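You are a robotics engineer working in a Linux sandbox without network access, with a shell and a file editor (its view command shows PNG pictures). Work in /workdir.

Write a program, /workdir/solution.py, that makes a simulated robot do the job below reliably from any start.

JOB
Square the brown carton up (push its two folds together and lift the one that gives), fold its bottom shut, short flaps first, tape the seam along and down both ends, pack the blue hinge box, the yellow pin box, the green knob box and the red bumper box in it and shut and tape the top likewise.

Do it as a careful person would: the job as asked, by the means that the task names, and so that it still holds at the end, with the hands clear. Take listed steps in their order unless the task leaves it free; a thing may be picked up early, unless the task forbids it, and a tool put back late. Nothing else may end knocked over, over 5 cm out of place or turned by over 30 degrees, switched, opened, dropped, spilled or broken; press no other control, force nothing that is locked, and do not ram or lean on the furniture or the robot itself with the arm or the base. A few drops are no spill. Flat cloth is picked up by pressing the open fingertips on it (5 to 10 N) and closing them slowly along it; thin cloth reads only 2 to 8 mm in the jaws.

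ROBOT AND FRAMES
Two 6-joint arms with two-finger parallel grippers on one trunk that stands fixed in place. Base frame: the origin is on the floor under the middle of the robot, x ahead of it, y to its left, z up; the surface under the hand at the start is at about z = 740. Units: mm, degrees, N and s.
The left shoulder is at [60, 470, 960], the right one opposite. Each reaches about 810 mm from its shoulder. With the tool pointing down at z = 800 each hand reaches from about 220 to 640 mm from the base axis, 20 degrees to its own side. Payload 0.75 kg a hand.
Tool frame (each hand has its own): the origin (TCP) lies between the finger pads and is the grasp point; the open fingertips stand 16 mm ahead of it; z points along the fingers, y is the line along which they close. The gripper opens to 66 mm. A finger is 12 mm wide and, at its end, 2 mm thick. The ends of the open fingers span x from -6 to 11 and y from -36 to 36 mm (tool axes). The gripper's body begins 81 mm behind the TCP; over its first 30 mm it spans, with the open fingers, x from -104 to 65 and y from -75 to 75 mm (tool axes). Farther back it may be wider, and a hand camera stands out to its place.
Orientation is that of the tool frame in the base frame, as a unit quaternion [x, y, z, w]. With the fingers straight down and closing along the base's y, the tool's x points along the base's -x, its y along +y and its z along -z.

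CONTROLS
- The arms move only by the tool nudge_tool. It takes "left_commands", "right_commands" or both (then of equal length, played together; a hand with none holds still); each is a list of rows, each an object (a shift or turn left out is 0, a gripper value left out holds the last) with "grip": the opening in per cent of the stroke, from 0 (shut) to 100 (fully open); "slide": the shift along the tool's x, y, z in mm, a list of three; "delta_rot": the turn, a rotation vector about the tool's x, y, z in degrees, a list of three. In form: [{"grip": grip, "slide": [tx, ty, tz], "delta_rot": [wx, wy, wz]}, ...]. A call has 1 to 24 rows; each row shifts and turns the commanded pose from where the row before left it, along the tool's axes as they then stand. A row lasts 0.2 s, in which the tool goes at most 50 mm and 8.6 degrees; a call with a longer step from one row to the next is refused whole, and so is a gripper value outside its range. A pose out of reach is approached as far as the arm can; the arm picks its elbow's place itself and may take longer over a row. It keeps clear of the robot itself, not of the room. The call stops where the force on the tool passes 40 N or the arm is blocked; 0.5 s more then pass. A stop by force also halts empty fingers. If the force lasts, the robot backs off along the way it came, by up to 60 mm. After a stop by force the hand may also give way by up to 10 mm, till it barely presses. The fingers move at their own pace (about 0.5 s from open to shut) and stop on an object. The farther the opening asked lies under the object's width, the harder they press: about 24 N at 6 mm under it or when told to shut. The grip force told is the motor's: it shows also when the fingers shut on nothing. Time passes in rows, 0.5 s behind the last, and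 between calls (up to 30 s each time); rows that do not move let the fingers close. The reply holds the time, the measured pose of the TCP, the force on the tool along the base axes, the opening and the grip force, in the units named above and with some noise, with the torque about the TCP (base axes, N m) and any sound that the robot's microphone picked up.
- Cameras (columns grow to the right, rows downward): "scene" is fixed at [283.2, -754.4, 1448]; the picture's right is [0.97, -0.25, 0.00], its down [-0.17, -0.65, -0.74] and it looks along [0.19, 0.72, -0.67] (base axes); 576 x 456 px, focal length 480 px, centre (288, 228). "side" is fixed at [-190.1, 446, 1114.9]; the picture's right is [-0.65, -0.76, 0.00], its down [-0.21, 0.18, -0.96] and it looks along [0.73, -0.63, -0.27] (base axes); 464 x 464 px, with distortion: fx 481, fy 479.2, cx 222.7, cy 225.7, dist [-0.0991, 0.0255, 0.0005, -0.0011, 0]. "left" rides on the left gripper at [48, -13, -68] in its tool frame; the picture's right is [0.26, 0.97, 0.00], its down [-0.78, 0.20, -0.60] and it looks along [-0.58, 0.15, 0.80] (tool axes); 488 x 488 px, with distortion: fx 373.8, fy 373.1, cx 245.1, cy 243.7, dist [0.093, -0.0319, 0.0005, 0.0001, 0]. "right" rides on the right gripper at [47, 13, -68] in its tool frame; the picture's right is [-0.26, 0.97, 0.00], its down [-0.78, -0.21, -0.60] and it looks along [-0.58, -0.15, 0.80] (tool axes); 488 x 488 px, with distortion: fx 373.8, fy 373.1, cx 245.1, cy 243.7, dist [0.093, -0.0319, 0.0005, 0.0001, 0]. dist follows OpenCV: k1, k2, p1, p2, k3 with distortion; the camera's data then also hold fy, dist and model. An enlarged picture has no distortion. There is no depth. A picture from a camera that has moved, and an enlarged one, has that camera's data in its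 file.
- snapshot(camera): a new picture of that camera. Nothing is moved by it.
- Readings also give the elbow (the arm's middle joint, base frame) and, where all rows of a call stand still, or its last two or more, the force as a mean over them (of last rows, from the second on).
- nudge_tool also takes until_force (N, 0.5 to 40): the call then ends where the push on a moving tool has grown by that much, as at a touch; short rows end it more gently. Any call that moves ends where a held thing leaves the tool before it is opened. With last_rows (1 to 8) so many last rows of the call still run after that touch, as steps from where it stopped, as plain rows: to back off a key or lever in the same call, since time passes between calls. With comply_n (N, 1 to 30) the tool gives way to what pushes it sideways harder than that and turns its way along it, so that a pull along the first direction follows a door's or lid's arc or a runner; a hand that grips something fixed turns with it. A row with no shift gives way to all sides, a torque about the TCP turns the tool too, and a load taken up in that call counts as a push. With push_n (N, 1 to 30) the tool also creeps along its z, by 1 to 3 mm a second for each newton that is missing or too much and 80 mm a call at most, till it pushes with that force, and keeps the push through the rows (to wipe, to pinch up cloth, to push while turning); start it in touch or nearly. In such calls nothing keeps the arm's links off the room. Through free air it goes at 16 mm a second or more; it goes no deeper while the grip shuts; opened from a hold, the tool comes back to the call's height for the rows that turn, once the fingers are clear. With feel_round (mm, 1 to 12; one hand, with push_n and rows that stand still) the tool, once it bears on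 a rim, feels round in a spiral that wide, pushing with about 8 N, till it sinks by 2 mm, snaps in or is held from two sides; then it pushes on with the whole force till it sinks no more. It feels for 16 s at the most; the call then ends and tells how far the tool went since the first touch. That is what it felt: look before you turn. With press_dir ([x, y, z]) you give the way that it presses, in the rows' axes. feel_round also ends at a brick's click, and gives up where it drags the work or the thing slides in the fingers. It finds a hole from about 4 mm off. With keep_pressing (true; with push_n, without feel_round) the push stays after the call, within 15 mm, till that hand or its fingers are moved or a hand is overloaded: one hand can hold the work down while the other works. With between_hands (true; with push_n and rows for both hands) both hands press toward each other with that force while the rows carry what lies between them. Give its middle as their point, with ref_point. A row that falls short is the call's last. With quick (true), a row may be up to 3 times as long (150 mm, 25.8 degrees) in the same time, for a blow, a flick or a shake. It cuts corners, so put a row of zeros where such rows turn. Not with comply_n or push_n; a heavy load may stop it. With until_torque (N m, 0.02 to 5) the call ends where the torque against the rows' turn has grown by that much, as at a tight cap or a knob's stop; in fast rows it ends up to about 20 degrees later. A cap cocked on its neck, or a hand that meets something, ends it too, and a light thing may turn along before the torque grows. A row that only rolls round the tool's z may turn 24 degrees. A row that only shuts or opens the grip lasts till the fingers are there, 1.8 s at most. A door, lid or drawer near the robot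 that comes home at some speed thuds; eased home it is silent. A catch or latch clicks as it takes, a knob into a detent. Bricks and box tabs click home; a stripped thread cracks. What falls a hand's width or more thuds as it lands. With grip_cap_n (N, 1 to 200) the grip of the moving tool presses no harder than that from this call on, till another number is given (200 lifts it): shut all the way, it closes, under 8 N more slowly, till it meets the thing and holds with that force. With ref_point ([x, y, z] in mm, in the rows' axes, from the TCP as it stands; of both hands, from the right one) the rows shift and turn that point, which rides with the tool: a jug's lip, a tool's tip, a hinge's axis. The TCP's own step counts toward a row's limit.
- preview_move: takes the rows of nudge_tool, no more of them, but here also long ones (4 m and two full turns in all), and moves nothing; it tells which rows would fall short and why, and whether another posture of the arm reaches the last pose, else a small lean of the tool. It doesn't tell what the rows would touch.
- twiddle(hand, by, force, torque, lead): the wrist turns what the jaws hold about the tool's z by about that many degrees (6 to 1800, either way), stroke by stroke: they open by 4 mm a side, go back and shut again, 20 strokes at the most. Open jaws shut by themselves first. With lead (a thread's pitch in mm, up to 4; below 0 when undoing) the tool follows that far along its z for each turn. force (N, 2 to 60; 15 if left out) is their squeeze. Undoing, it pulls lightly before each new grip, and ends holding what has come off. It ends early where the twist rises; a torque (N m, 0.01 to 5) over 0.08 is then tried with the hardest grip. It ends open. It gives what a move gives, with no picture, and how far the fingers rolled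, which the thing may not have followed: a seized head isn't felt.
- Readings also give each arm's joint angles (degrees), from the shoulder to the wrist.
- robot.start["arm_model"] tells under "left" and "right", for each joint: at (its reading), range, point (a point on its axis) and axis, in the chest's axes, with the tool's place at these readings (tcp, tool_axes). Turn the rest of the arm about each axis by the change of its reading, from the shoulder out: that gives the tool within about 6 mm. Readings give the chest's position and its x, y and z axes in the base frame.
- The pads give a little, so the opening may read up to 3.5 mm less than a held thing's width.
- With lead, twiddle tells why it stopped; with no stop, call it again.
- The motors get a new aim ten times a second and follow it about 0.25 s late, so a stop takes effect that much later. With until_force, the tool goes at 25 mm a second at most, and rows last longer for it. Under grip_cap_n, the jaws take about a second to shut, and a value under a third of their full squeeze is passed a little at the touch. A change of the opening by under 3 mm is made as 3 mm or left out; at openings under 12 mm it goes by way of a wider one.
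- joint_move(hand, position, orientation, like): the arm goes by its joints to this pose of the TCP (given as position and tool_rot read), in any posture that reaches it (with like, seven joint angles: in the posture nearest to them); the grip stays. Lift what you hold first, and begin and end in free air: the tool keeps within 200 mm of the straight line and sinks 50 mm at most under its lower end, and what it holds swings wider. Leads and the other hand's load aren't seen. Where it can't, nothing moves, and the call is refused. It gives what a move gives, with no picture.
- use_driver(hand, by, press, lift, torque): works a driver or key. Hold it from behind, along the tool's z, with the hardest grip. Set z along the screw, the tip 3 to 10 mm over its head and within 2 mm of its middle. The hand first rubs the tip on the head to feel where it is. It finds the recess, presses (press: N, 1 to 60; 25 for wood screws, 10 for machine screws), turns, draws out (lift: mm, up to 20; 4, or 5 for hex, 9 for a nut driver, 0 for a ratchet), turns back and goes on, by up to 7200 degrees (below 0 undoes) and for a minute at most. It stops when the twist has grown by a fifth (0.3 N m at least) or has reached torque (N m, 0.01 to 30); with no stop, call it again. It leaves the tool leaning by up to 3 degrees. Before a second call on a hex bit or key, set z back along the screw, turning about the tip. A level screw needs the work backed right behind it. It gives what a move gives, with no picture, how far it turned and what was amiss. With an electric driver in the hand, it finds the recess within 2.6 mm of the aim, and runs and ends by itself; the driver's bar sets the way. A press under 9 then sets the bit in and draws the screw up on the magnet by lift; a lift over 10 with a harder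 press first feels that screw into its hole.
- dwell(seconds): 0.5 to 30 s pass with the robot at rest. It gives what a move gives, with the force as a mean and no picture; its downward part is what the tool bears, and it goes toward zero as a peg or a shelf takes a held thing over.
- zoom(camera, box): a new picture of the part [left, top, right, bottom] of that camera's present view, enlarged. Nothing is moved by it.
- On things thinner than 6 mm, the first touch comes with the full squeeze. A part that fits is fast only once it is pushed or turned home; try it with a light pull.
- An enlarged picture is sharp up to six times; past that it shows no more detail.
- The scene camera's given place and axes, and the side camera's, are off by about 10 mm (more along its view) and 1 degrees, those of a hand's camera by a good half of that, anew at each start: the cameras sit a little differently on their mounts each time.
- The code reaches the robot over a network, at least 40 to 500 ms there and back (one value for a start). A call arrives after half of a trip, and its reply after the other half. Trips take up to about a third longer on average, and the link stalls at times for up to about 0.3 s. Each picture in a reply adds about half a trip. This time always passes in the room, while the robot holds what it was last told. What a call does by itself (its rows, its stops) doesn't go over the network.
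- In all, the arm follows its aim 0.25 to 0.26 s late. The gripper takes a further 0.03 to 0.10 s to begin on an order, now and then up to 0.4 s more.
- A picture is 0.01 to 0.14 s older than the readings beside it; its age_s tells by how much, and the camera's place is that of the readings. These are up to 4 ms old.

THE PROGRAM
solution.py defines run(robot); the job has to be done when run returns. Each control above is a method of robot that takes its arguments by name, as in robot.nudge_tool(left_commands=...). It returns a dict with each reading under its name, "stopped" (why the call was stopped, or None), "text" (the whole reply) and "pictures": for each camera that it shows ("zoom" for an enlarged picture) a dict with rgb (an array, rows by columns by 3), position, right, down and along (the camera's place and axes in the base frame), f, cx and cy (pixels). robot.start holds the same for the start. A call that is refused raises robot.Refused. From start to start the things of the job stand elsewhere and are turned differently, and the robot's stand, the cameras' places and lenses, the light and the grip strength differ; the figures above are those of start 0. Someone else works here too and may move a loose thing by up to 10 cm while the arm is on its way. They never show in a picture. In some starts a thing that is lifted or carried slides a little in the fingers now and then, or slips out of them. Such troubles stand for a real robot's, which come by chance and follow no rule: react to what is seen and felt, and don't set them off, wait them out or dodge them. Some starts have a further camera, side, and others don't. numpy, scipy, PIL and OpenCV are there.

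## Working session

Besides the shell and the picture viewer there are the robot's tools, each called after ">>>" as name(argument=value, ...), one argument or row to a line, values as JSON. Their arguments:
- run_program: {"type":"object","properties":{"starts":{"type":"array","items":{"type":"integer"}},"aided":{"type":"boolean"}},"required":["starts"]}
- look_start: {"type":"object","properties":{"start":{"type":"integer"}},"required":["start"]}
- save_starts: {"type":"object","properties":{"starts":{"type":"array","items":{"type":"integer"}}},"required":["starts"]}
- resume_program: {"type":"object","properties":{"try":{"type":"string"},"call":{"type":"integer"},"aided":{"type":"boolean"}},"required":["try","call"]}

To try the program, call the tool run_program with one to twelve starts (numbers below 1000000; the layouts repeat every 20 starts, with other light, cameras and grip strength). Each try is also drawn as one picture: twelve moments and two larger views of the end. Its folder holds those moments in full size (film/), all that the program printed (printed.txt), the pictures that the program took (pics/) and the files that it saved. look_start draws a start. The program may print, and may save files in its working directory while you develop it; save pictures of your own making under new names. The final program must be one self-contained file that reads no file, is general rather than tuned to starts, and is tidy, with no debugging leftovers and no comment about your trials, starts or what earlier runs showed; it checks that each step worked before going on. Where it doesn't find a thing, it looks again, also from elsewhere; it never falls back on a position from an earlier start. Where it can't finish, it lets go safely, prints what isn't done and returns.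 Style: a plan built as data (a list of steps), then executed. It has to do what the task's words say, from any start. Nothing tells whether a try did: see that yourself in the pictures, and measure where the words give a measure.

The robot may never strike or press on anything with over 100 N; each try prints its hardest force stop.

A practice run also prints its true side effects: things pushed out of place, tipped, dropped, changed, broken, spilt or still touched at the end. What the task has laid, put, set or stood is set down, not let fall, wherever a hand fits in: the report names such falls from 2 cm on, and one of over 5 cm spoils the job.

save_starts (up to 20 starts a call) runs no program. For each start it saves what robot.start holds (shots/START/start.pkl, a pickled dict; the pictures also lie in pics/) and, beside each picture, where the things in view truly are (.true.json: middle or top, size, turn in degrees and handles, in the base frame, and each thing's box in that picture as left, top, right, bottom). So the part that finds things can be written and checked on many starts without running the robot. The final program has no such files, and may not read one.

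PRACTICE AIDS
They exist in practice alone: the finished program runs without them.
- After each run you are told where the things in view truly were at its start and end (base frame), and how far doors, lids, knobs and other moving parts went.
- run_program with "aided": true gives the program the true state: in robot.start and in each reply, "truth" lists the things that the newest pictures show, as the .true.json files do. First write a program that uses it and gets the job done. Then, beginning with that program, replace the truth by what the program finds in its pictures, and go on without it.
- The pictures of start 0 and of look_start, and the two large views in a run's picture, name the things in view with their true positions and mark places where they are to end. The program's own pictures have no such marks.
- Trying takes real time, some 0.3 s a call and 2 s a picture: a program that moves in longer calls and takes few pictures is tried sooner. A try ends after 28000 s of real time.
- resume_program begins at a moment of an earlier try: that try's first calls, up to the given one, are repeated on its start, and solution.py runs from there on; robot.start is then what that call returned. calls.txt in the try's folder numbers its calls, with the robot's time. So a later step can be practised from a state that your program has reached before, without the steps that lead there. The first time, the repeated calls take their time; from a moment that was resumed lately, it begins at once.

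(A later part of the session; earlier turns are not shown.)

```bash
cd /workdir; ls; ls run* -d | tail -5
```

```text
# NOTES (dev only)
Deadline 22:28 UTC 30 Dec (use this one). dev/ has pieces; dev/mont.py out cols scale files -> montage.
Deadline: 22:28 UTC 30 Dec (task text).
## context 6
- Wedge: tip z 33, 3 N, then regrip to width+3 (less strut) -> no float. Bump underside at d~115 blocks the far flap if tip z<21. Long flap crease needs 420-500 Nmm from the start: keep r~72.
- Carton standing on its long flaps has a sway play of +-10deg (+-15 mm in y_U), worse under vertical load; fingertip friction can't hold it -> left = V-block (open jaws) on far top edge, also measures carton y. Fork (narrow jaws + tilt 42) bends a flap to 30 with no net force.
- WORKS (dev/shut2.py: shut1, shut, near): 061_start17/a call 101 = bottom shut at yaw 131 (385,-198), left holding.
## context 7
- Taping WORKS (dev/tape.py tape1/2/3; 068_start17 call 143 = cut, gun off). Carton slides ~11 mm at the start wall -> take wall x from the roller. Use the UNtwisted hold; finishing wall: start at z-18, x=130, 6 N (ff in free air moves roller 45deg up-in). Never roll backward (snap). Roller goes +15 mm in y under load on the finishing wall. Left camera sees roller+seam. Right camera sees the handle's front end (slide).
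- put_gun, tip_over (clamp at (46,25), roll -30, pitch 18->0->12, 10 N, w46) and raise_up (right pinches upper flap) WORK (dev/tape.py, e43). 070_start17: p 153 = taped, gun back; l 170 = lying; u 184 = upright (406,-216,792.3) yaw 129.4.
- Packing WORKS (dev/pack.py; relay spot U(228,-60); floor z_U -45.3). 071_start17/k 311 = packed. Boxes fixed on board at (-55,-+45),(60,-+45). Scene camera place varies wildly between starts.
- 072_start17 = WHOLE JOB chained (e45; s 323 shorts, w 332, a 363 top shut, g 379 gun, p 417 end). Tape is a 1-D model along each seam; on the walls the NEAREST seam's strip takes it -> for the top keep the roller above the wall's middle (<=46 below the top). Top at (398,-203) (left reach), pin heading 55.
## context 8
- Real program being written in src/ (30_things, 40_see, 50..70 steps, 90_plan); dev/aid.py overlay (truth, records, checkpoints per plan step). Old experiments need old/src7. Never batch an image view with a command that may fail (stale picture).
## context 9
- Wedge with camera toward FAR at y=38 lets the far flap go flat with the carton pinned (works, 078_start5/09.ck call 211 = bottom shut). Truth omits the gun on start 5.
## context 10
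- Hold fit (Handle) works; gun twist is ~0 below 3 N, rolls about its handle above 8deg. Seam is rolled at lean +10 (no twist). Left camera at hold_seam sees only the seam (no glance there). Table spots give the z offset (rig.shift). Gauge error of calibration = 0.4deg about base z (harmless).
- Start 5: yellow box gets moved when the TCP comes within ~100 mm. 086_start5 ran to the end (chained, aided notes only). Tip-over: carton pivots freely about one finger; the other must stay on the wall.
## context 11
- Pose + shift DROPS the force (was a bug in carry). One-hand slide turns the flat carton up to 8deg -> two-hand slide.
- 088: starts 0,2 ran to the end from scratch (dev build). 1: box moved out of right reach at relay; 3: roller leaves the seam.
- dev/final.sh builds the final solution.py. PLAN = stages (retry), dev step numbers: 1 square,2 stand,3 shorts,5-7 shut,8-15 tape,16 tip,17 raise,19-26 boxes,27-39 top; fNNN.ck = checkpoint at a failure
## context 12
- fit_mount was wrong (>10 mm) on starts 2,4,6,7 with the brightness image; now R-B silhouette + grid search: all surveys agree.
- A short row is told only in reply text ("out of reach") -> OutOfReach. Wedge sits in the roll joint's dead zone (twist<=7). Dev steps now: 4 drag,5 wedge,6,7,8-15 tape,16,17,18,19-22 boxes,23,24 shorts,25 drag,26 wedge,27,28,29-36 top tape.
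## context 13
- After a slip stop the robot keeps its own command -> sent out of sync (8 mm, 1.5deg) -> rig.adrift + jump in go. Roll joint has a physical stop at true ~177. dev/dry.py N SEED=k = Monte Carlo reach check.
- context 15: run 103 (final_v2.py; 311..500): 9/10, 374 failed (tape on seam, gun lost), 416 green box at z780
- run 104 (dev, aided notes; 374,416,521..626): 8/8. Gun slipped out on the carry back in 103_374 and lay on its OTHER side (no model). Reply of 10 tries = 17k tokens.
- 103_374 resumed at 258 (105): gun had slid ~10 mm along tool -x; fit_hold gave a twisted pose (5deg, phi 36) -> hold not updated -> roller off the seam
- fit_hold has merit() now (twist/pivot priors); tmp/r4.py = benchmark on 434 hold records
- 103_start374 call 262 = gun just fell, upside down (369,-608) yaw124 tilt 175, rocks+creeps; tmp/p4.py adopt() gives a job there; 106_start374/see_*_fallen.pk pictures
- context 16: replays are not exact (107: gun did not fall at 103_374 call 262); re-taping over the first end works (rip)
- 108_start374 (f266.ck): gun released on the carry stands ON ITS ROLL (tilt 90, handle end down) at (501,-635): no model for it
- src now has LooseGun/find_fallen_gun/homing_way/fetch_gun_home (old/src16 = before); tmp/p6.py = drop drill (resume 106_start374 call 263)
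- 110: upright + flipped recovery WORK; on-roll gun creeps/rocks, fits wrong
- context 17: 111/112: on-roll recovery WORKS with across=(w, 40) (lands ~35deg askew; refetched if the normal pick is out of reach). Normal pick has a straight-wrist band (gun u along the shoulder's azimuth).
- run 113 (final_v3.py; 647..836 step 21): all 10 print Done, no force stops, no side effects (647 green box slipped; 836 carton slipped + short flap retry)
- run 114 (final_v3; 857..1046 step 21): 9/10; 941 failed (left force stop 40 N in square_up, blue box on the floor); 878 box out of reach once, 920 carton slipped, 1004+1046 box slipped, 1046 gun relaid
cal
dev
final_v1.py
final_v2.py
final_v3.py
old
pics
runs
shots
solution.py
src
start0
tmp
runs
```

```bash
cd /workdir && cat src/50_erect.py
```

```text
# ---------------------------------------------------------------- squaring and moving the carton

def fingertip(point, along, camera, finger=0, width=66.0):
    """The tool's pose with the end of its fingers (finger 1 or -1: of that one alone) at a point."""
    R = axes(along, x=camera)
    return Pose(point - R @ vec(3, finger * (width / 2 + 1), 16), R)


def down(heading, pitch):
    return unit(heading) * cos(pitch) - Z * sin(pitch)


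def at_level(point, z):
    return vec(point[0], point[1], z)


def slide_flat(job, goal):
    """Press both hands' fingertips on the flat carton and slide it; from far off the right hand does it alone."""
    rig, start = job.rig, job.carton.pose
    path = [start.toward(goal, share) for share in np.linspace(0, 1, 5)]

    def ease(tip):
        way = [pose @ tip for pose in (start + 50 * Z, *path, goal + 50 * Z)]
        return min(15, *[rig.ease("left", poses, but=("carton", "table")) for poses in (way, way[1:], way[-2::-1])])

    lefts = [fingertip(vec(x, x / 28 - 7.8, 40), cos(pitch) * ry(-heading) @ -X + sin(pitch) * Y, -Y)
             for x, pitch, heading in product((130, 100, 160), (60, 50, 70), (25, 10, 40))]
    tips = {"left": max(lefts, key=ease), "right": fingertip(vec(-110, -6.5, 0), Y, Z)}
    if ease(tips["left"]) < 3:
        tips = {"right": fingertip(-6.5 * Y, Y, Z)}
    ways = {hand: [pose @ tip for pose in path] for hand, tip in tips.items()}
    pulls = {hand: (way[-1].p - way[0].p) * 2 / max(10, norm(way[-1].p - way[0].p)) for hand, way in ways.items()}
    for hand, way in ways.items():
        rig.grip(hand, 0)
        rig.travel(hand, way[0] + 50 * Z, *way, way[-1] + 50 * Z)
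    rig.move_both({h: [way[0] + 10 * Z] for h, way in ways.items()})
    rig.move_both({h: [way[0], way[0].pushing(-6 * Z)] for h, way in ways.items()}, step=5)
    rig.move_both({h: [pose.pushing(pulls[h] - 6 * Z) for pose in way] for h, way in ways.items()}, step=12, swing=3)
    note(job, "slid")
    rig.move_both({h: [way[-1], way[-1] + 50 * Z] for h, way in ways.items()}, step=15)
    job.carton.pose = goal
    rig.park("left")


def bring_flat(job, goal):
    """Bring the flat carton to where both hands reach its folds."""
    for _ in range(6):
        shift, twist = see(job, job.carton).gap(goal)
        if shift < 10 and twist < 3.5:
            return
        slide_flat(job, goal)
    raise Failed("the flat carton does not slide into place")


class Folds:
    """The two hands at the flat carton's folds, as the angle between its walls opens from 2 degrees."""

    def __init__(self, job):
        self.rig, pose = job.rig, job.carton.pose
        self.left, _, self.front = pose.R.T
        self.angle = 90 - job.carton.skew
        self.hinge = at_level(pose.p, TABLE) + self.left * (Carton.HALF_LENGTH + Carton.HALF_WIDTH * cos(self.angle))
        self.hinge += self.hinge - self.low_fold(self.angle)
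        self.raised = dict.fromkeys(HANDS, 0.0)   # how much too high each hand feels the table

    def low_fold(self, angle):
        """It is pushed to the right as the carton opens, to where both hands can clamp the tube."""
        return self.hinge - self.left * np.interp(angle, (25, 70), (0, 100))

    def high_fold(self, angle):
        return (self.low_fold(angle) + (Carton.CARD + 2 * Carton.HALF_WIDTH * sin(angle)) * Z
                - 2 * (Carton.HALF_LENGTH + Carton.HALF_WIDTH * cos(angle)) * self.left)

    def stop(self, angle, out=0.0, up=0.0):
        up = up + self.raised["left"] + np.interp(angle, (20, 45), (2.5, 7))
        point = self.low_fold(angle) + (1 + out) * self.left + up * Z
        return fingertip(point, down(-self.left, np.interp(angle, (40, 70), (66, 42))), self.front, 1, 2)

    def lift(self, angle, out=0.0, up=0.0):
        point = self.high_fold(angle) - out * self.left + (self.raised["right"] + up) * Z
        return fingertip(point, down(self.left, 70), self.front, -1)

    def feel_table(self):
        """The folds only give where they are pushed within 2 mm of their creases."""
        rig, height = self.rig, self.high_fold(2)[2] - TABLE - 0.4

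        def touch(up):
            return {"left": self.stop(2, 12, up - 1.7), "right": self.lift(2, 14, up - height)}

        rig.grip("left", 0)
        rig.travel("left", touch(60)["left"], self.stop(2), self.stop(97))
        rig.travel("right", touch(60)["right"], self.lift(2), self.lift(90), self.lift(134))
        rig.move_both({h: [pose] for h, pose in touch(10).items()}, step=15)
        rig.move_both({h: [pose, pose.pushing(-6 * Z)] for h, pose in touch(-2).items()}, step=4)
        note(self.job, "touch firm")
        rig.move_both({h: [pose.pushing(-3 * Z)] for h, pose in touch(-1).items()}, step=4)
        note(self.job, "touch light")
        self.raised = {h: rig.pose(h).p[2] - pose.p[2] for h, pose in touch(0).items()}

    def squeeze(self, angles, forces):
        paths = {"left": [], "right": []}
        for angle, force in zip(angles, forces):
            push = (force * unit(self.low_fold(angle) + Carton.CARD * Z - self.high_fold(angle))
                    - np.interp(angle, (70, 90), (0, 3)) * Z)
            press = np.interp(angle, (20, 45), (4, 1))
            paths["left"].append(self.stop(angle).pushing(-(push @ self.left) * self.left - press * Z))
            paths["right"].append(self.lift(angle).pushing(push))
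        self.rig.move_both(paths, step=6)
        self.angle = angles[-1]

    def span(self):
        return norm(self.rig.pose("left")(vec(3, 2, 16)) - self.rig.pose("right")(vec(3, -34, 16)))

    def prise(self, force):
        """Squeeze and lift; True if the folds came as much nearer to each other as they must."""
        angle = self.angle
        self.rig.move_both({"left": [self.stop(angle, 10).pushing(-3 * Z)], "right": [self.lift(angle, 10)]}, step=5)
        self.rig.settle(["right"], 0.8)
        self.squeeze((angle, angle), (4, force))
        before = self.span()
        angles = np.linspace(angle, max(angle + 5, 36), 8)[1:]
        forces = np.interp(angles, (12, 25, 50), (force, 10, 7))
        self.squeeze(angles, forces)
        nearer = np.diff([norm(self.high_fold(a) - self.low_fold(a)) for a in (angles[-1], angle)])[0]
        note(self.job, f"opening: nearer {before - self.span():.1f} of {nearer:.1f} raised {np.array(list(self.raised.values()))}")
        if abs(before - self.span() - nearer) < 10:
            return True
        self.squeeze([*angles[::-1], angle], [7] * len(angles) + [0])
        self.rig.move_both({"left": [self.stop(angle, 10), self.stop(angle, 10, 60)],
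                            "right": [self.lift(angle, 10), self.lift(angle, 10, 60)]}, step=15)
        return False

    def overbend(self, until):
        """The walls spring back by some 45 degrees, so they are held that far past square for a while."""
        rig, left = self.rig, self.left
        self.squeeze([a for a in (42, 48, 55, 62, 70, 80, 90) if a > self.angle] + [97], [7] * 8)
        rig.move("right", self.lift(97).pushing(2 * left - 8 * Z))
        rig.move("left", self.stop(97, 10), self.stop(97, 40, 60), self.stop(97, 150, 150))
        rig.move("right", *[self.lift(a).pushing(np.interp(a, (97, 125), (2, 0)) * left
                                                 - np.interp(a, (97, 125), (8, 5)) * Z)
                            for a in np.linspace(97, until, 9)], step=10)
        rig.wait(4)
        note(self.job, "overbent")
        back = [self.lift(a).pushing(-np.interp(a, (88, 135), (0, 5)) * Z) for a in np.linspace(until, 88, 10)]
        rig.move("right", *back, self.lift(88, 30, 10), self.lift(88, 100, 60), step=10)


def square_up(job, place):
    """Push the two folds together, lift the right one and bend the walls past square."""
    carton = job.carton
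    for higher, force in ((0, 18), (-2, 22), (2, 22), (0, 26)):
        if abs(carton.skew) <= 15:
            return
        if carton.skew > 70:
            bring_flat(job, place)
        folds = Folds(job)
        folds.job = job
        folds.feel_table()
        folds.raised["right"] += higher
        if folds.prise(force if folds.angle < 12 else 10):
            break
        job.rig.park("left")
        see(job, carton)
    else:
        raise Failed("the carton does not open")
    folds.overbend(134)
    carton.pose = Pose(folds.low_fold(90) - Carton.HALF_LENGTH * folds.left + Carton.FLANK * Z, carton.pose.R)
    carton.skew = 0.0
    see(job, job.carton)
    if abs(carton.skew) > 15:
        raise Failed("the carton does not stay square")


def clamp(pose, hand, at, roll, pitch, gap=0.0, force=0.0):
    """A hand's two fingertips on its end wall, at (y, z); with no roll they lie across the tube."""
    inward = -SIDE[hand] * X
    R = rx(roll) @ axes(down(inward, pitch), x=-Z)
    end = vec(3 - 5 * np.clip(pitch / 12, -1, 1), 0, 16)
    return (pose @ Pose(vec(0, *at) - (Carton.END + gap) * inward - R @ end, R)).pushing(force * pose.R @ inward)


def carry(job, path, at, rolls, pitches, force, width):
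    """Clamp the carton between the two hands and take it through these poses; a hand rolls on if its wrist needs it."""
    rig = job.rig
    # A station is a pose of the path, the fingers' gap from the wall, their push and a height above that pose.
    stations = [(0, 20, 0, 30), (0, 20, 0, 0), *[(i, 0, force, 0) for i in range(len(path))],
                (-1, 22, 0, 0), (-1, 25, 0, 60)]

    def way(hand, roll, stations):
        return [clamp(path[i] + up * Z, hand, at, roll, pitches[i], gap, push) for i, gap, push, up in stations]

    def hands(*stations):
        return {hand: way(hand, roll, stations) for hand, roll in zip(HANDS, rolls)}

    rolls = [max(roll + vec(0, 4, -4, 8, -8, 12, -12),
                 key=lambda r: min(3.5, rig.arms[hand].room(way(hand, r, stations))))
             for hand, roll in zip(HANDS, rolls)]
    before, held, after = hands(*stations[:2]), hands(*stations[2:-2]), hands(*stations[-2:])
    for hand in HANDS:
        rig.grip(hand, width)
        rig.travel(hand, *before[hand], *held[hand], *after[hand])
    rig.move_both(before)
    rig.move_both(hands((0, 0, 0, 0), (0, 0, force, 0)), step=5)
    note(job, "tips clamped")
    for i in range(1, len(path) - 1):
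        with suppress(Stopped):   # it cannot be let go of in the air
            rig.move_both({h: [poses[i]] for h, poses in held.items()}, step=12, swing=4)
        if i in (2, 3, 5): note(job, f"tips {i}")
    rig.move_both(hands((-1, 0, force, -1), (-1, 0, 0, 0), (-1, 22, 0, 0)), step=4)
    rig.move_both(after)


def confirm(job, was):
    """See that the carton has been turned over, and does not rather lie or stand as it did."""
    carton, eyes, lead = job.carton, [], 0.0
    job.rig.park("left")
    for _ in range(3):   # from some sides the two look alike
        both = corners(carton.solids() + was.solids())
        picture = lead < 0.04 and look_at(job.rig, "right", both, eyes, but=(carton.name,))
        if picture:
            lead += (recognise(picture, carton) or 0.1) - (recognise(picture, was) or 0.1)
            note(job, f"lead {lead:.3f}")
    if lead < 0:
        vars(carton).update(vars(was))
        raise Failed("the carton has slipped from the hands")
    see(job, carton)


def stand_up(job, goal):
    """Stand the open tube on its top flaps."""
    was, start = copy(job.carton), job.carton.pose
    if not was.lying:
        return
    swung = [Pose((start + 85 * Z).toward(goal + 35 * Z, share).p, start.toward(goal, share).R)
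             for share in (0.2, 0.5, 0.8, 1)]
    path = [start, start + 40 * Z, *swung, goal + 8 * Z, goal]
    carry(job, path, (-22, 0), (0, 180), np.zeros(len(path)), 6, 66)
    job.carton.pose = goal
    confirm(job, was)


def drag(job, goal):
    """Pinch the standing near flap and drag the carton to its place."""
    rig, carton = job.rig, job.carton
    for _ in range(3):
        shift, twist = carton.pose.gap(goal)
        if shift < 12 and twist < 4:
            return
        path = [carton.pose.toward(goal, share) for share in np.linspace(0, 1, 7)]
        flap = Pose((0, Carton.FLANK - Carton.CARD / 2, Carton.LONG_CREASE), rx(carton.upper[Carton.NEAR]))
        pinches = [flap @ Pose((Carton.FLAP - 8) * Z, axes(-Z, x=s * X)) for s in (1, -1)]
        pinch = max(pinches, key=lambda pinch: rig.arms["right"].room([pose @ pinch for pose in path]))
        poses = [pose @ pinch for pose in path]
        rig.grip("right", 40)
        rig.travel("right", poses[0].back(60), *poses)
        rig.move("right", poses[0], step=12)
        rig.grip("right", 0, grip_cap_n=14)
        note(job, "pinched")
        rig.move("right", *[pose + 2 * Z for pose in poses], poses[-1], step=10, swing=4)
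        rig.grip("right", 40, grip_cap_n=200)
        rig.move("right", poses[-1].back(60), step=15)
        carton.pose = path[-1]
        see(job, job.carton)
    raise Failed("the carton does not follow the hand")


def tip_over(job, goal):
    """Lay the carton, shut end up, on its far wall, so that its open end faces the robot.

    The hands roll the way that it would swing by itself, and their fingers stay on the walls if it does.
    """
    carton = job.carton
    was, start = copy(carton), carton.pose
    if was.lying:
        return
    swung = [placed(*(start.p + share * (goal.p - start.p))[:2], TABLE + height,
                    start.yaw + min(1, 1.6 * share) * wrap(goal.yaw - start.yaw), roll)
             for share, height, roll in ((0.1, 156, 12), (0.35, 180, 35), (0.6, 184, 60), (0.8, 152, 80), (1, 112, 90))]
    path = [start, *swung, goal @ Pose(R=rx(180))]
    carry(job, path, (46, 14), (-40, -30), (18, 15, 5, 0, 6, 12, 12), 14, 34)
    carton.pose, carton.upper, carton.lower, carton.taped = goal, np.zeros(4), 90.0, False
    confirm(job, was)


def raise_up(job, goal):
    """Pinch the lying carton's upper flap and roll the carton onto its bottom."""
    rig, carton = job.rig, job.carton
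    was, start, ways = copy(carton), carton.pose, []
    if not was.lying:
        return
    for camera, slant, bend in product((1, -1), (0, 20, 40, -20), (0, 15)):
        poses = []
        for share in np.linspace(0, 1, 9):
            tilt = 90 * (1 - share)
            pose = placed(*(start.p + share * (goal.p - start.p))[:2],
                          TABLE + Carton.FLANK * sin(tilt) + (Carton.LID + 1.6) * cos(tilt),
                          start.yaw + share * wrap(goal.yaw - start.yaw), -tilt)
            crease = Pose((0, Carton.CARD / 2 - Carton.FLANK, Carton.LONG_CREASE), rx(bend * (1 - share)))
            poses.append(pose @ crease @ Pose(76 * Z, ry(-slant) @ axes(-Z, x=camera * X)))
        room = rig.ease("right", [poses[0].back(40), *poses], but=("carton",))
        ways.append((min(25, room) - 0.1 * (bend + abs(slant)), poses))
    poses = max(ways, key=lambda way: way[0])[1]
    rig.grip("right", 66)
    rig.travel("right", poses[0].back(40), *poses)
    rig.move("right", poses[0], step=10)
    rig.grip("right", 0, grip_cap_n=20)
    note(job, "pinched")
    with suppress(Stopped):
        rig.move("right", *poses[1:], step=12, swing=4)
    rig.grip("right", 40, grip_cap_n=200)
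    rig.move("right", rig.aimed("right").back(60), step=15)
    carton.pose = goal
    confirm(job, was)
```

```bash
cd /workdir && ls runs/114_start941 runs/114_start941/film; ls runs/114_start941/pics | wc -l; cat runs/114_start941/printed.txt; sed -n 1,140p runs/114_start941/calls.txt | cut -c1-220
```

```text
runs/114_start941:
calls.txt
film
film.png
pics
printed.txt
solution.py

runs/114_start941/film:
00_0s.png
01_41s.png
02_94s.png
03_151s.png
04_251s.png
05_352s.png
06_537s.png
07_739s.png
08_911s.png
09_1066s.png
10_1314s.png
11_1532s.png
274
Could not square the carton up: stopped in row 21 (left hand): the force on the tool passed its limit at 40 N (the readings are from after the stop); the commanded pose is now the measured one.
Could not pack the blue hinge box: the blue hinge box is nowhere to be seen.
Could not pack the blue hinge box: the blue hinge box is nowhere to be seen.
Could not pack the blue hinge box: the blue hinge box is nowhere to be seen.
Could not pack the blue hinge box: the blue hinge box is nowhere to be seen.
Could not pack the blue hinge box: the blue hinge box is nowhere to be seen.
Could not pack the blue hinge box: the blue hinge box is nowhere to be seen.
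Not done: pack the blue hinge box; pack the yellow pin box; pack the green knob box; pack the red bumper box; look at the packed carton; fold the top's short flaps; bring the carton into place; hold the top's short flaps flat; fold the top's far flap; fold the top's near flap; hold the top shut; take the tape gun; tape the top's first end; tape the top's seam; tape the top's last end; put the tape gun back; check the top's tape; see that the tape gun lies where it did
1 2.0 s joint_move
2 4.0 s joint_move
3 5.3 s nudge_tool
4 10.1 s nudge_tool
5 11.6 s dwell
6 12.2 s snapshot
7 18.4 s nudge_tool
8 20.6 s nudge_tool
9 22.1 s dwell
10 22.6 s snapshot
11 25.4 s nudge_tool
12 26.9 s dwell
13 27.4 s snapshot
14 33.1 s nudge_tool
15 34.7 s dwell
16 35.3 s snapshot
17 40.6 s nudge_tool
18 42.2 s dwell
19 42.7 s snapshot
20 45.4 s nudge_tool
21 46.9 s dwell
22 47.5 s snapshot
23 50.7 s nudge_tool
24 54.7 s nudge_tool
25 56.2 s dwell
26 56.8 s snapshot
27 61.3 s nudge_tool
28 62.8 s dwell
29 63.5 s snapshot
30 68.7 s nudge_tool
31 70.4 s dwell
32 71.1 s snapshot
33 74.1 s nudge_tool
34 75.7 s dwell
35 76.3 s snapshot
36 81.6 s nudge_tool
37 83.3 s dwell
38 83.9 s snapshot
39 87.8 s nudge_tool
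40 89.3 s dwell
41 90.0 s snapshot
42 94.3 s nudge_tool
43 100.4 s nudge_tool
44 102.0 s dwell
45 102.5 s snapshot
46 111.1 s nudge_tool
47 113.8 s nudge_tool
48 115.6 s dwell
49 116.3 s snapshot
50 122.9 s nudge_tool
51 124.4 s dwell
52 125.0 s snapshot
53 132.4 s nudge_tool
54 134.0 s dwell
55 134.5 s snapshot
56 138.6 s nudge_tool
57 142.8 s nudge_tool
58 144.4 s nudge_tool
59 147.6 s nudge_tool
60 149.0 s nudge_tool
61 150.9 s nudge_tool
62 154.8 s nudge_tool
63 157.0 s nudge_tool
64 161.5 s nudge_tool
65 163.1 s nudge_tool
66 166.5 s nudge_tool
67 168.0 s dwell
68 168.6 s snapshot
69 175.0 s nudge_tool
70 176.6 s dwell
71 177.1 s snapshot
72 180.6 s nudge_tool
73 185.0 s nudge_tool
74 186.7 s nudge_tool
75 190.3 s nudge_tool
76 191.8 s nudge_tool
77 193.6 s nudge_tool
78 196.6 s nudge_tool
79 198.9 s nudge_tool
80 203.4 s nudge_tool
81 205.1 s nudge_tool
82 208.5 s nudge_tool
83 210.2 s dwell
84 210.7 s snapshot
85 214.2 s nudge_tool
86 218.5 s nudge_tool
87 221.8 s nudge_tool
88 223.8 s nudge_tool
89 226.2 s nudge_tool
90 227.5 s nudge_tool
91 229.0 s nudge_tool
92 230.4 s nudge_tool
93 231.6 s nudge_tool
94 232.8 s nudge_tool
95 234.3 s nudge_tool
96 236.4 s nudge_tool
97 241.5 s nudge_tool
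98 242.7 s nudge_tool
99 244.2 s nudge_tool
100 246.2 s nudge_tool
101 250.6 s nudge_tool
102 252.0 s joint_move
103 253.3 s nudge_tool
104 255.3 s nudge_tool
105 257.4 s nudge_tool
106 258.9 s joint_move
107 260.9 s nudge_tool
108 262.4 s dwell
109 262.9 s snapshot
110 266.6 s nudge_tool
111 268.2 s dwell
112 268.8 s snapshot
113 272.4 s nudge_tool
114 276.6 s nudge_tool
115 279.9 s nudge_tool
116 281.9 s nudge_tool
117 283.9 s nudge_tool
118 285.1 s nudge_tool
119 286.8 s nudge_tool
120 288.1 s nudge_tool
121 289.4 s nudge_tool
122 290.7 s nudge_tool
123 292.0 s nudge_tool
124 294.0 s nudge_tool
125 299.4 s nudge_tool
126 305.4 s nudge_tool
127 307.4 s nudge_tool
128 308.6 s nudge_tool
129 311.4 s nudge_tool
130 315.8 s nudge_tool
131 320.9 s dwell
132 326.7 s nudge_tool
133 329.6 s nudge_tool
134 331.7 s nudge_tool
135 333.3 s dwell
136 333.9 s snapshot
137 337.9 s nudge_tool
138 343.8 s nudge_tool
139 345.2 s nudge_tool
140 346.4 s nudge_tool
```

```bash
cd /workdir && cat dev/b.sh dev/aid.py dev/final.sh
```

```text
#!/bin/bash
# dev/b.sh "RESUME=..;LAST=..;TRUTH=.." [extra files]  -> solution.py (dev build)
cd /workdir; S="$1"; shift
{ cat src/*.py dev/aid.py "$@"; echo "RESUME=None; LAST=99; PICTURES=True; TRUTH=('things','carton','gun','box','hold')"; echo "$S"; } > solution.py
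python3 -m pyflakes solution.py 2>/dev/null | grep -v "redefinition\|imported but" | head; python3 -c "compile(open('solution.py').read(),'s','exec')"


# ---- development overlay
import os, pickle, time, sys, warnings
warnings.filterwarnings('ignore', 'Optimal')
np.set_printoptions(precision=1, suppress=True, linewidth=200)
DRY = 'dry' in globals()
class Counting:
    def __init__(s, robot, n=0):
        s._r = robot; s.n = n; s.start = robot.start; s.Refused = robot.Refused; s.truth = robot.start.get('truth'); s.peak = 0
    def __getattr__(s, name):
        f = getattr(s._r, name)
        def g(**kw):
            s.n += 1; r = f(**kw)
            if r.get('truth'): s.truth = r['truth']
            s.peak = max([s.peak] + [norm(r[h + '_wrist_force']) for h in HANDS if h + '_wrist_force' in r])
            if r.get('stopped'): say(f'   #{s.n} STOPPED: {r["stopped"]}', True)
            for k in r:
                if 'sound' in k or 'heard' in k: say(f'   #{s.n} {k} {r[k]}')
            odd = [l for l in r.get('text', '').splitlines() if not l.startswith(('clock', 'left_', 'right_', 'left joints', 'right joints', 'chest', 'heard', 'truth', 'stops so far')) and name in ('nudge_tool', 'joint_move')]
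            if odd and not r.get('stopped'): say(f'   #{s.n} text: {str(odd)[:300]}')
            return r
        return g
def say(s, loud=False):
    s = s.replace(', ', ',')
    if DRY: return
    with open('notes.txt', 'a') as f: f.write(s + '\n')
    if loud: print(s)
class _P(pickle.Pickler):
    def persistent_id(s, o):
        if isinstance(o, type) and globals().get(o.__name__) is o and o.__name__ != 'Rotation': return 'c:' + o.__name__
        if isinstance(o, Counting): return 'robot'
        if isinstance(o, np.ndarray) and o.dtype == np.uint8 and o.ndim == 3: return b'png' + cv2.imencode('.png', o)[1].tobytes()
def dump(name, job, obj):
    if DRY: return
    with open(name, 'wb') as f: pickle.dump(job.rig.robot.n, f); _P(f, 4).dump(obj)
def undump(path, robot=None):
    with open(path, 'rb') as f:
        n = pickle.load(f); c = Counting(robot, n) if robot else None
        class U(pickle.Unpickler):
            def persistent_load(s, i):
                if isinstance(i, bytes): return cv2.imdecode(np.frombuffer(i[3:], np.uint8), 1)
                return c if i == 'robot' else globals()[i[2:]]
        return U(f).load()
def short_names(truth): return {t['name'].replace('brown carton ', '').replace('brown ', ''): t for t in truth or []}
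def things(job): return short_names(job.rig.robot.truth)
def true_carton(T, guess):
    th = 90.
    for n in ('left wall', 'right wall'):
        if n in T: th = T[n]['now']
    if 'back wall' in T: th = 180 - T['back wall']['now']
    d = vec(-cos(th), sin(th), 0); n = vec(sin(th), cos(th), 0)
    W = {'front': -85 * d - Y * 1.75, 'back': 85 * d + Y * 1.75, 'left': 120 * X + 1.75 * n, 'right': -120 * X - 1.75 * n}
    A = []; B = []
    for k, w in W.items():
        t = T.get('carton' if k == 'front' else k + ' wall')
        if t: A.append(w); B.append(t['centre'])
        for e, s in (('top', 1), ('bottom', -1)):
            t = T.get(f'{k} {e} flap')
            if t: A.append(w + Z * s * (50.6 if k in ('front', 'back') else 47)); B.append(t['pivot'])
    if len(A) < 3: return None
    A = np.array(A); B = np.array(B); R = Rotation.align_vectors(B - B.mean(0), A - A.mean(0))[0].as_matrix()
    K = Pose(B.mean(0) - R @ A.mean(0), R)
    top = guess is not None and np.mean(guess.lower) > 45
    names = ('left', 'back', 'right', 'front') if top else ('left', 'front', 'right', 'back')
    upper = [T.get(f"{k} {'top' if top else 'bottom'} flap", {}).get('now', guess.upper[i] if guess else 0) for i, k in enumerate(names)]
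    return Carton(K if top else K @ Pose(R=rx(180)), th - 90 if top else 90 - th, upper, 90. if top else 0.)
def level(P):
    if abs(P.R[2, 2]) > .7: return placed(*P.p, P.yaw)
    return placed(*P.p, P.yaw, -90)
def true_hold(job, T, twisted=False):
    t = T.get('red tape gun')
    if t is None: return None
    P = job.rig.pose('right').inv(); c = P(t['centre']); d = c - P(t['handles'][0])
    w = -unit(np.cross(d, Y)); u = turn(-w * atan2(17, 93.4)) @ unit(d); H = Pose(c, np.column_stack([u, np.cross(w, u), w]))
    v = H.R[:, 1]
    return H if twisted else H.turned(np.degrees(np.cross(v, np.sign(v[1]) * Y)), np.zeros(3))
def true_flat(t): return placed(*t['centre'][:2], t['foot_top_z'][0], t['yaw'])
def force(rig, h):
    arm = rig.arms[h]; q = arm.read_joints(rig.reply); aim = arm.joints(rig.sent[h], rig.aim[h])
    if aim is None: return np.zeros(3)
    J = np.column_stack([arm.give(q + arm.zero, e) for e in np.eye(3)]); d = aim - q - arm.sag(q + arm.zero) - arm.FRICTION * rig.trend[h]
    w = 1 / (arm.FRICTION + 0.1); return np.linalg.lstsq(J * w[:, None], d * w, rcond=None)[0]
def ints(v): return str(np.round(v).astype(int).tolist())
def record(job, kind, view, **more):
    dump(f'see_{job.rig.robot.n:03d}_{kind}.pk', job, dict(job=job, view=view, truth=job.rig.robot.truth, **more))
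def note(job, text, *cams):
    rig = job.rig
    if DRY: return
    T = things(job); s = f'#{rig.robot.n} {text}'
    for h in HANDS:
        if norm(rig.joints(h) - rig.PARKED[h]) > 9 and norm(rig.pose(h).p - job.carton.pose.p) < 450: s += f" {h[0].upper()}e{ints(rig.pose(h).p - rig.aimed(h).p)} f{ints(force(rig, h))} w{rig.width(h):.0f}"
    c = true_carton(T, job.carton)
    if c:
        s += f" | d{ints(job.carton.pose.R.T @ (c.pose.p - job.carton.pose.p))} r{ints(turn_of(job.carton.pose.R.T @ c.pose.R))} k{c.skew:.0f} u{ints(c.upper)}"
    if c and text.startswith('tips'):
        s += ''.join(f" {h[0]}{ints(c.pose.inv()(rig.pose(h)([vec(3, k * (rig.width(h) / 2 + 1), 16) for k in (1, -1)])))}" for h in HANDS if not rig.parked(h)) + f' low{corners(c.solids())[:, 2].min() - TABLE:.0f}'
    if job.hold is not None and true_hold(job, T) and c:
        H = true_hold(job, T, True); g = true_hold(job, T).inv(); G = rig.pose('right') @ H; u = c.pose.R.T @ G.R[:, 0]
        s += f" | roller{ints(c.pose.inv()(G(Gun.ROLLER)) - Carton.LID * Z)} lean{atan2(-u[0], -u[2]):.0f}"
    for n, b in job.boxes.items():
        if n not in rig.blocks and n in T and c and text.startswith(('set down', 'out')): s += f" {n[0]}{ints(c.pose.inv()(T[n]['centre']))}t{T[n]['tilt']}"
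    say(s)
    if PICTURES:
        for h in cams: record(job, 'note' + h[0], rig.look(h), text=text)
def show_state(job):
    T = things(job); c = true_carton(T, job.carton)
    return f"{ints(c.pose.p)} yaw{c.pose.yaw:.0f} k{c.skew:.0f} u{ints(c.upper)}" if c else ''
REAL = {k: globals().get(k) for k in ('recognise', 'fit_hold', 'fit_joint_zeros', 'standing_board')}
JOB = []
def true_pose(job, thing):
    T = things(job)
    if thing.name == 'carton':
        c = true_carton(T, thing); return c and c.pose
    t = T.get('red tape gun' if thing.name == 'tape gun' else thing.name)
    return t and true_flat(t) + 29 * Z * (thing.name == 'tape gun')
def recognise(picture, thing, around=None, to_beat=0.):
    job = JOB[0]
    if DRY:
        if around is not None: thing.pose = level(true_pose(job, thing) or placed(470, -560, 769, 5))
        return 0 if to_beat else 0.5
    record(job, thing.name.split()[0], picture.view, thing=thing, around=around); before = thing.pose; t = time.time()
    ok = REAL['recognise'](picture, thing, around, to_beat); P = true_pose(job, thing)
    if not ok and around is not None: return ok
    s = f'#{job.rig.robot.n} saw {thing.name.split()[0]} q{ok:.2f} at{ints(thing.pose.p)} {thing.pose.yaw:.0f}'
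    if around is None: s += f' moved{ints((thing.pose.p - before.p)[:2])} {wrap(thing.pose.yaw - before.yaw):.0f}'
    if P: s += f' err{ints(thing.pose.p - P.p)} {wrap(thing.pose.yaw - P.yaw, 180):.1f}'
    if P and thing.name == 'carton': c = true_carton(things(job), thing); s += f' k{thing.skew:.0f}/{c.skew:.0f} u{ints(thing.upper)}/{ints(c.upper)}'
    say(s); return ok
def fit_hold(job, view):
    if DRY: return job.hold
    record(job, 'hold', view)
    H = REAL['fit_hold'](job, view); g = job.hold.inv()
    note(job, f"hold{ints(g.p)} phi{atan2(-g.R[2, 2], g.R[0, 2]):.0f} " + (f"tw{np.degrees(np.arcsin(H.inv().R[0, 1])):.0f} roller{ints((job.carton.pose.inv() @ job.rig.pose('right') @ H)(Gun.ROLLER) - Carton.LID * Z)}" if H else 'LOST')); return H
def fit_joint_zeros(rig, views, pairs):
    if DRY: return {'a': 999}
    dump('survey.pk', JOB[0], dict(job=JOB[0], views=views, pairs=pairs)); REAL['fit_joint_zeros'](rig, views, pairs); n = len(pairs)
    say(f"   calibrated {n} {rig.arms['left'].zero} {rig.arms['right'].zero}"); return n
def standing_board(spots):
    if DRY: return Thing(Pose((615, -230, 740), ry(18)), cuboid((0, -240, -5), (120, 240, 285)))
    b = REAL['standing_board'](spots); c = corners(b.solids()) if b.parts else np.zeros((1, 3)); say(f'   board {ints(c.min(0))} {ints(c.max(0))}'); return b
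_glance = glance
def glance(job, thing, hand):
    if DRY: return True
    rig = job.rig; look = rig.look; before = thing.pose; seen = []
    rig.look = lambda h: seen.append(look(h)) or seen[0]
    was = copy(thing); ok = _glance(job, thing, hand); del rig.look; P = true_pose(job, thing)
    record(job, 'glance', seen[0], thing=was)
    say(f'#{rig.robot.n} glance {thing.name.split()[0]} {ok} q{Picture(seen[0]).quality(thing):.2f} moved{ints(thing.pose.p - before.p)} {wrap(thing.pose.yaw - before.yaw):.0f}' + (f' err{ints(thing.pose.p - P.p)} {wrap(thing.pose.yaw - P.yaw, 180):.1f}' if P else ''))
    return ok
if DRY: unrolling = lambda rig: True; Picture.painted = lambda s, p, t: np.ones(len(p), bool)
_tape_shows = tape_shows
def tape_shows(picture, carton, points):
    if DRY: return True
    ok = _tape_shows(picture, carton, points); m, *s = [picture.redness(carton.pose(points + y * Y)) for y in (0, 40, -40)]
    say(f'   tape {ok} {ints(100 * (m - np.max(s, 0)))}'); return ok
class Enough(Exception): pass
_run, _let_go, _PLAN = run, let_go, PLAN
def let_go(job):
    say(f'#{job.rig.robot.n} let go'); note(job, 'failed')
    if not DRY: dump(f'f{job.rig.robot.n}.ck', job, (job, NOW[0], 'fail'))
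    if DRY or len(FAILS) > MAXFAIL: raise Enough
    _let_go(job); note(job, 'let go done')
NOW = [0]; FAILS = []; MAXFAIL = 3
def run(robot):
    global PLAN, Job
    first, failed = 0, ()
    if RESUME:
        job, first, *failed = undump(f'/workdir/runs/{RESUME}.ck', robot); job.rig.robot.truth = job.rig.reply.get('truth')
        if DRY: dry.rig = job.rig
    else: job = Job(Counting(robot))
    JOB[:] = [job]
    exec(globals().get('PATCH', ''))
    first = globals().get('FIRST', first); skip = [first]
    def wrapped(i, what, step):
        def f(job, *arguments):
            if i < skip[0]: return
            skip[0] = 0; NOW[0] = i
            if failed: failed.clear(); raise Failed('resumed')
            if i >= LAST: raise Enough
            say(f'== {i} {what}'); t = time.time(); job.rig.robot.peak = 0
            try: step(job, *arguments)
            except Failed as why:
                FAILS.append(i); say(f'FAILED {i} {what} at #{job.rig.robot.n}: {why}')
                if DRY: print('FAILED', i, what, why)
                raise
            if DRY: return dry_tell(job, f'{i} {what}')
            job.rig.wait(); dump(f'{i + 1:02d}.ck', job, (job, i + 1))
            say(f'-- {i + 1:02d}.ck call {job.rig.robot.n} {time.time() - t:.0f}s peak{job.rig.robot.peak:.0f} {show_state(job)}')
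        return f
    count = iter(range(999)); PLAN = [[(what, wrapped(next(count), what, step), *a) for what, step, *a in stage] for stage in _PLAN]
    cls = Job
    class Job_:
        def __new__(c, robot): globals()['Job'] = cls; return job
    Job = Job_
    try: _run(robot)
    except Enough: pass
    print('end', job.rig.robot.n, show_state(job))
if DRY:
    _see_roller = see_roller
    def see_roller(job):
        r = _see_roller(job)
        return vec(135, 0, r[2] - 15) if job.rig.push['right'] @ job.carton.pose.R[:, 0] < -3 else r
#!/bin/bash
# dev/final.sh [out] -> the self-contained program
cd /workdir; OUT=${1:-solution.py}
cat src/*.py | grep -v '^\s*\(if .*: \)\?note(\|folds.job = job' > $OUT
python3 -m pyflakes $OUT; python3 -c "compile(open('$OUT').read(),'s','exec')"; wc -l $OUT
```

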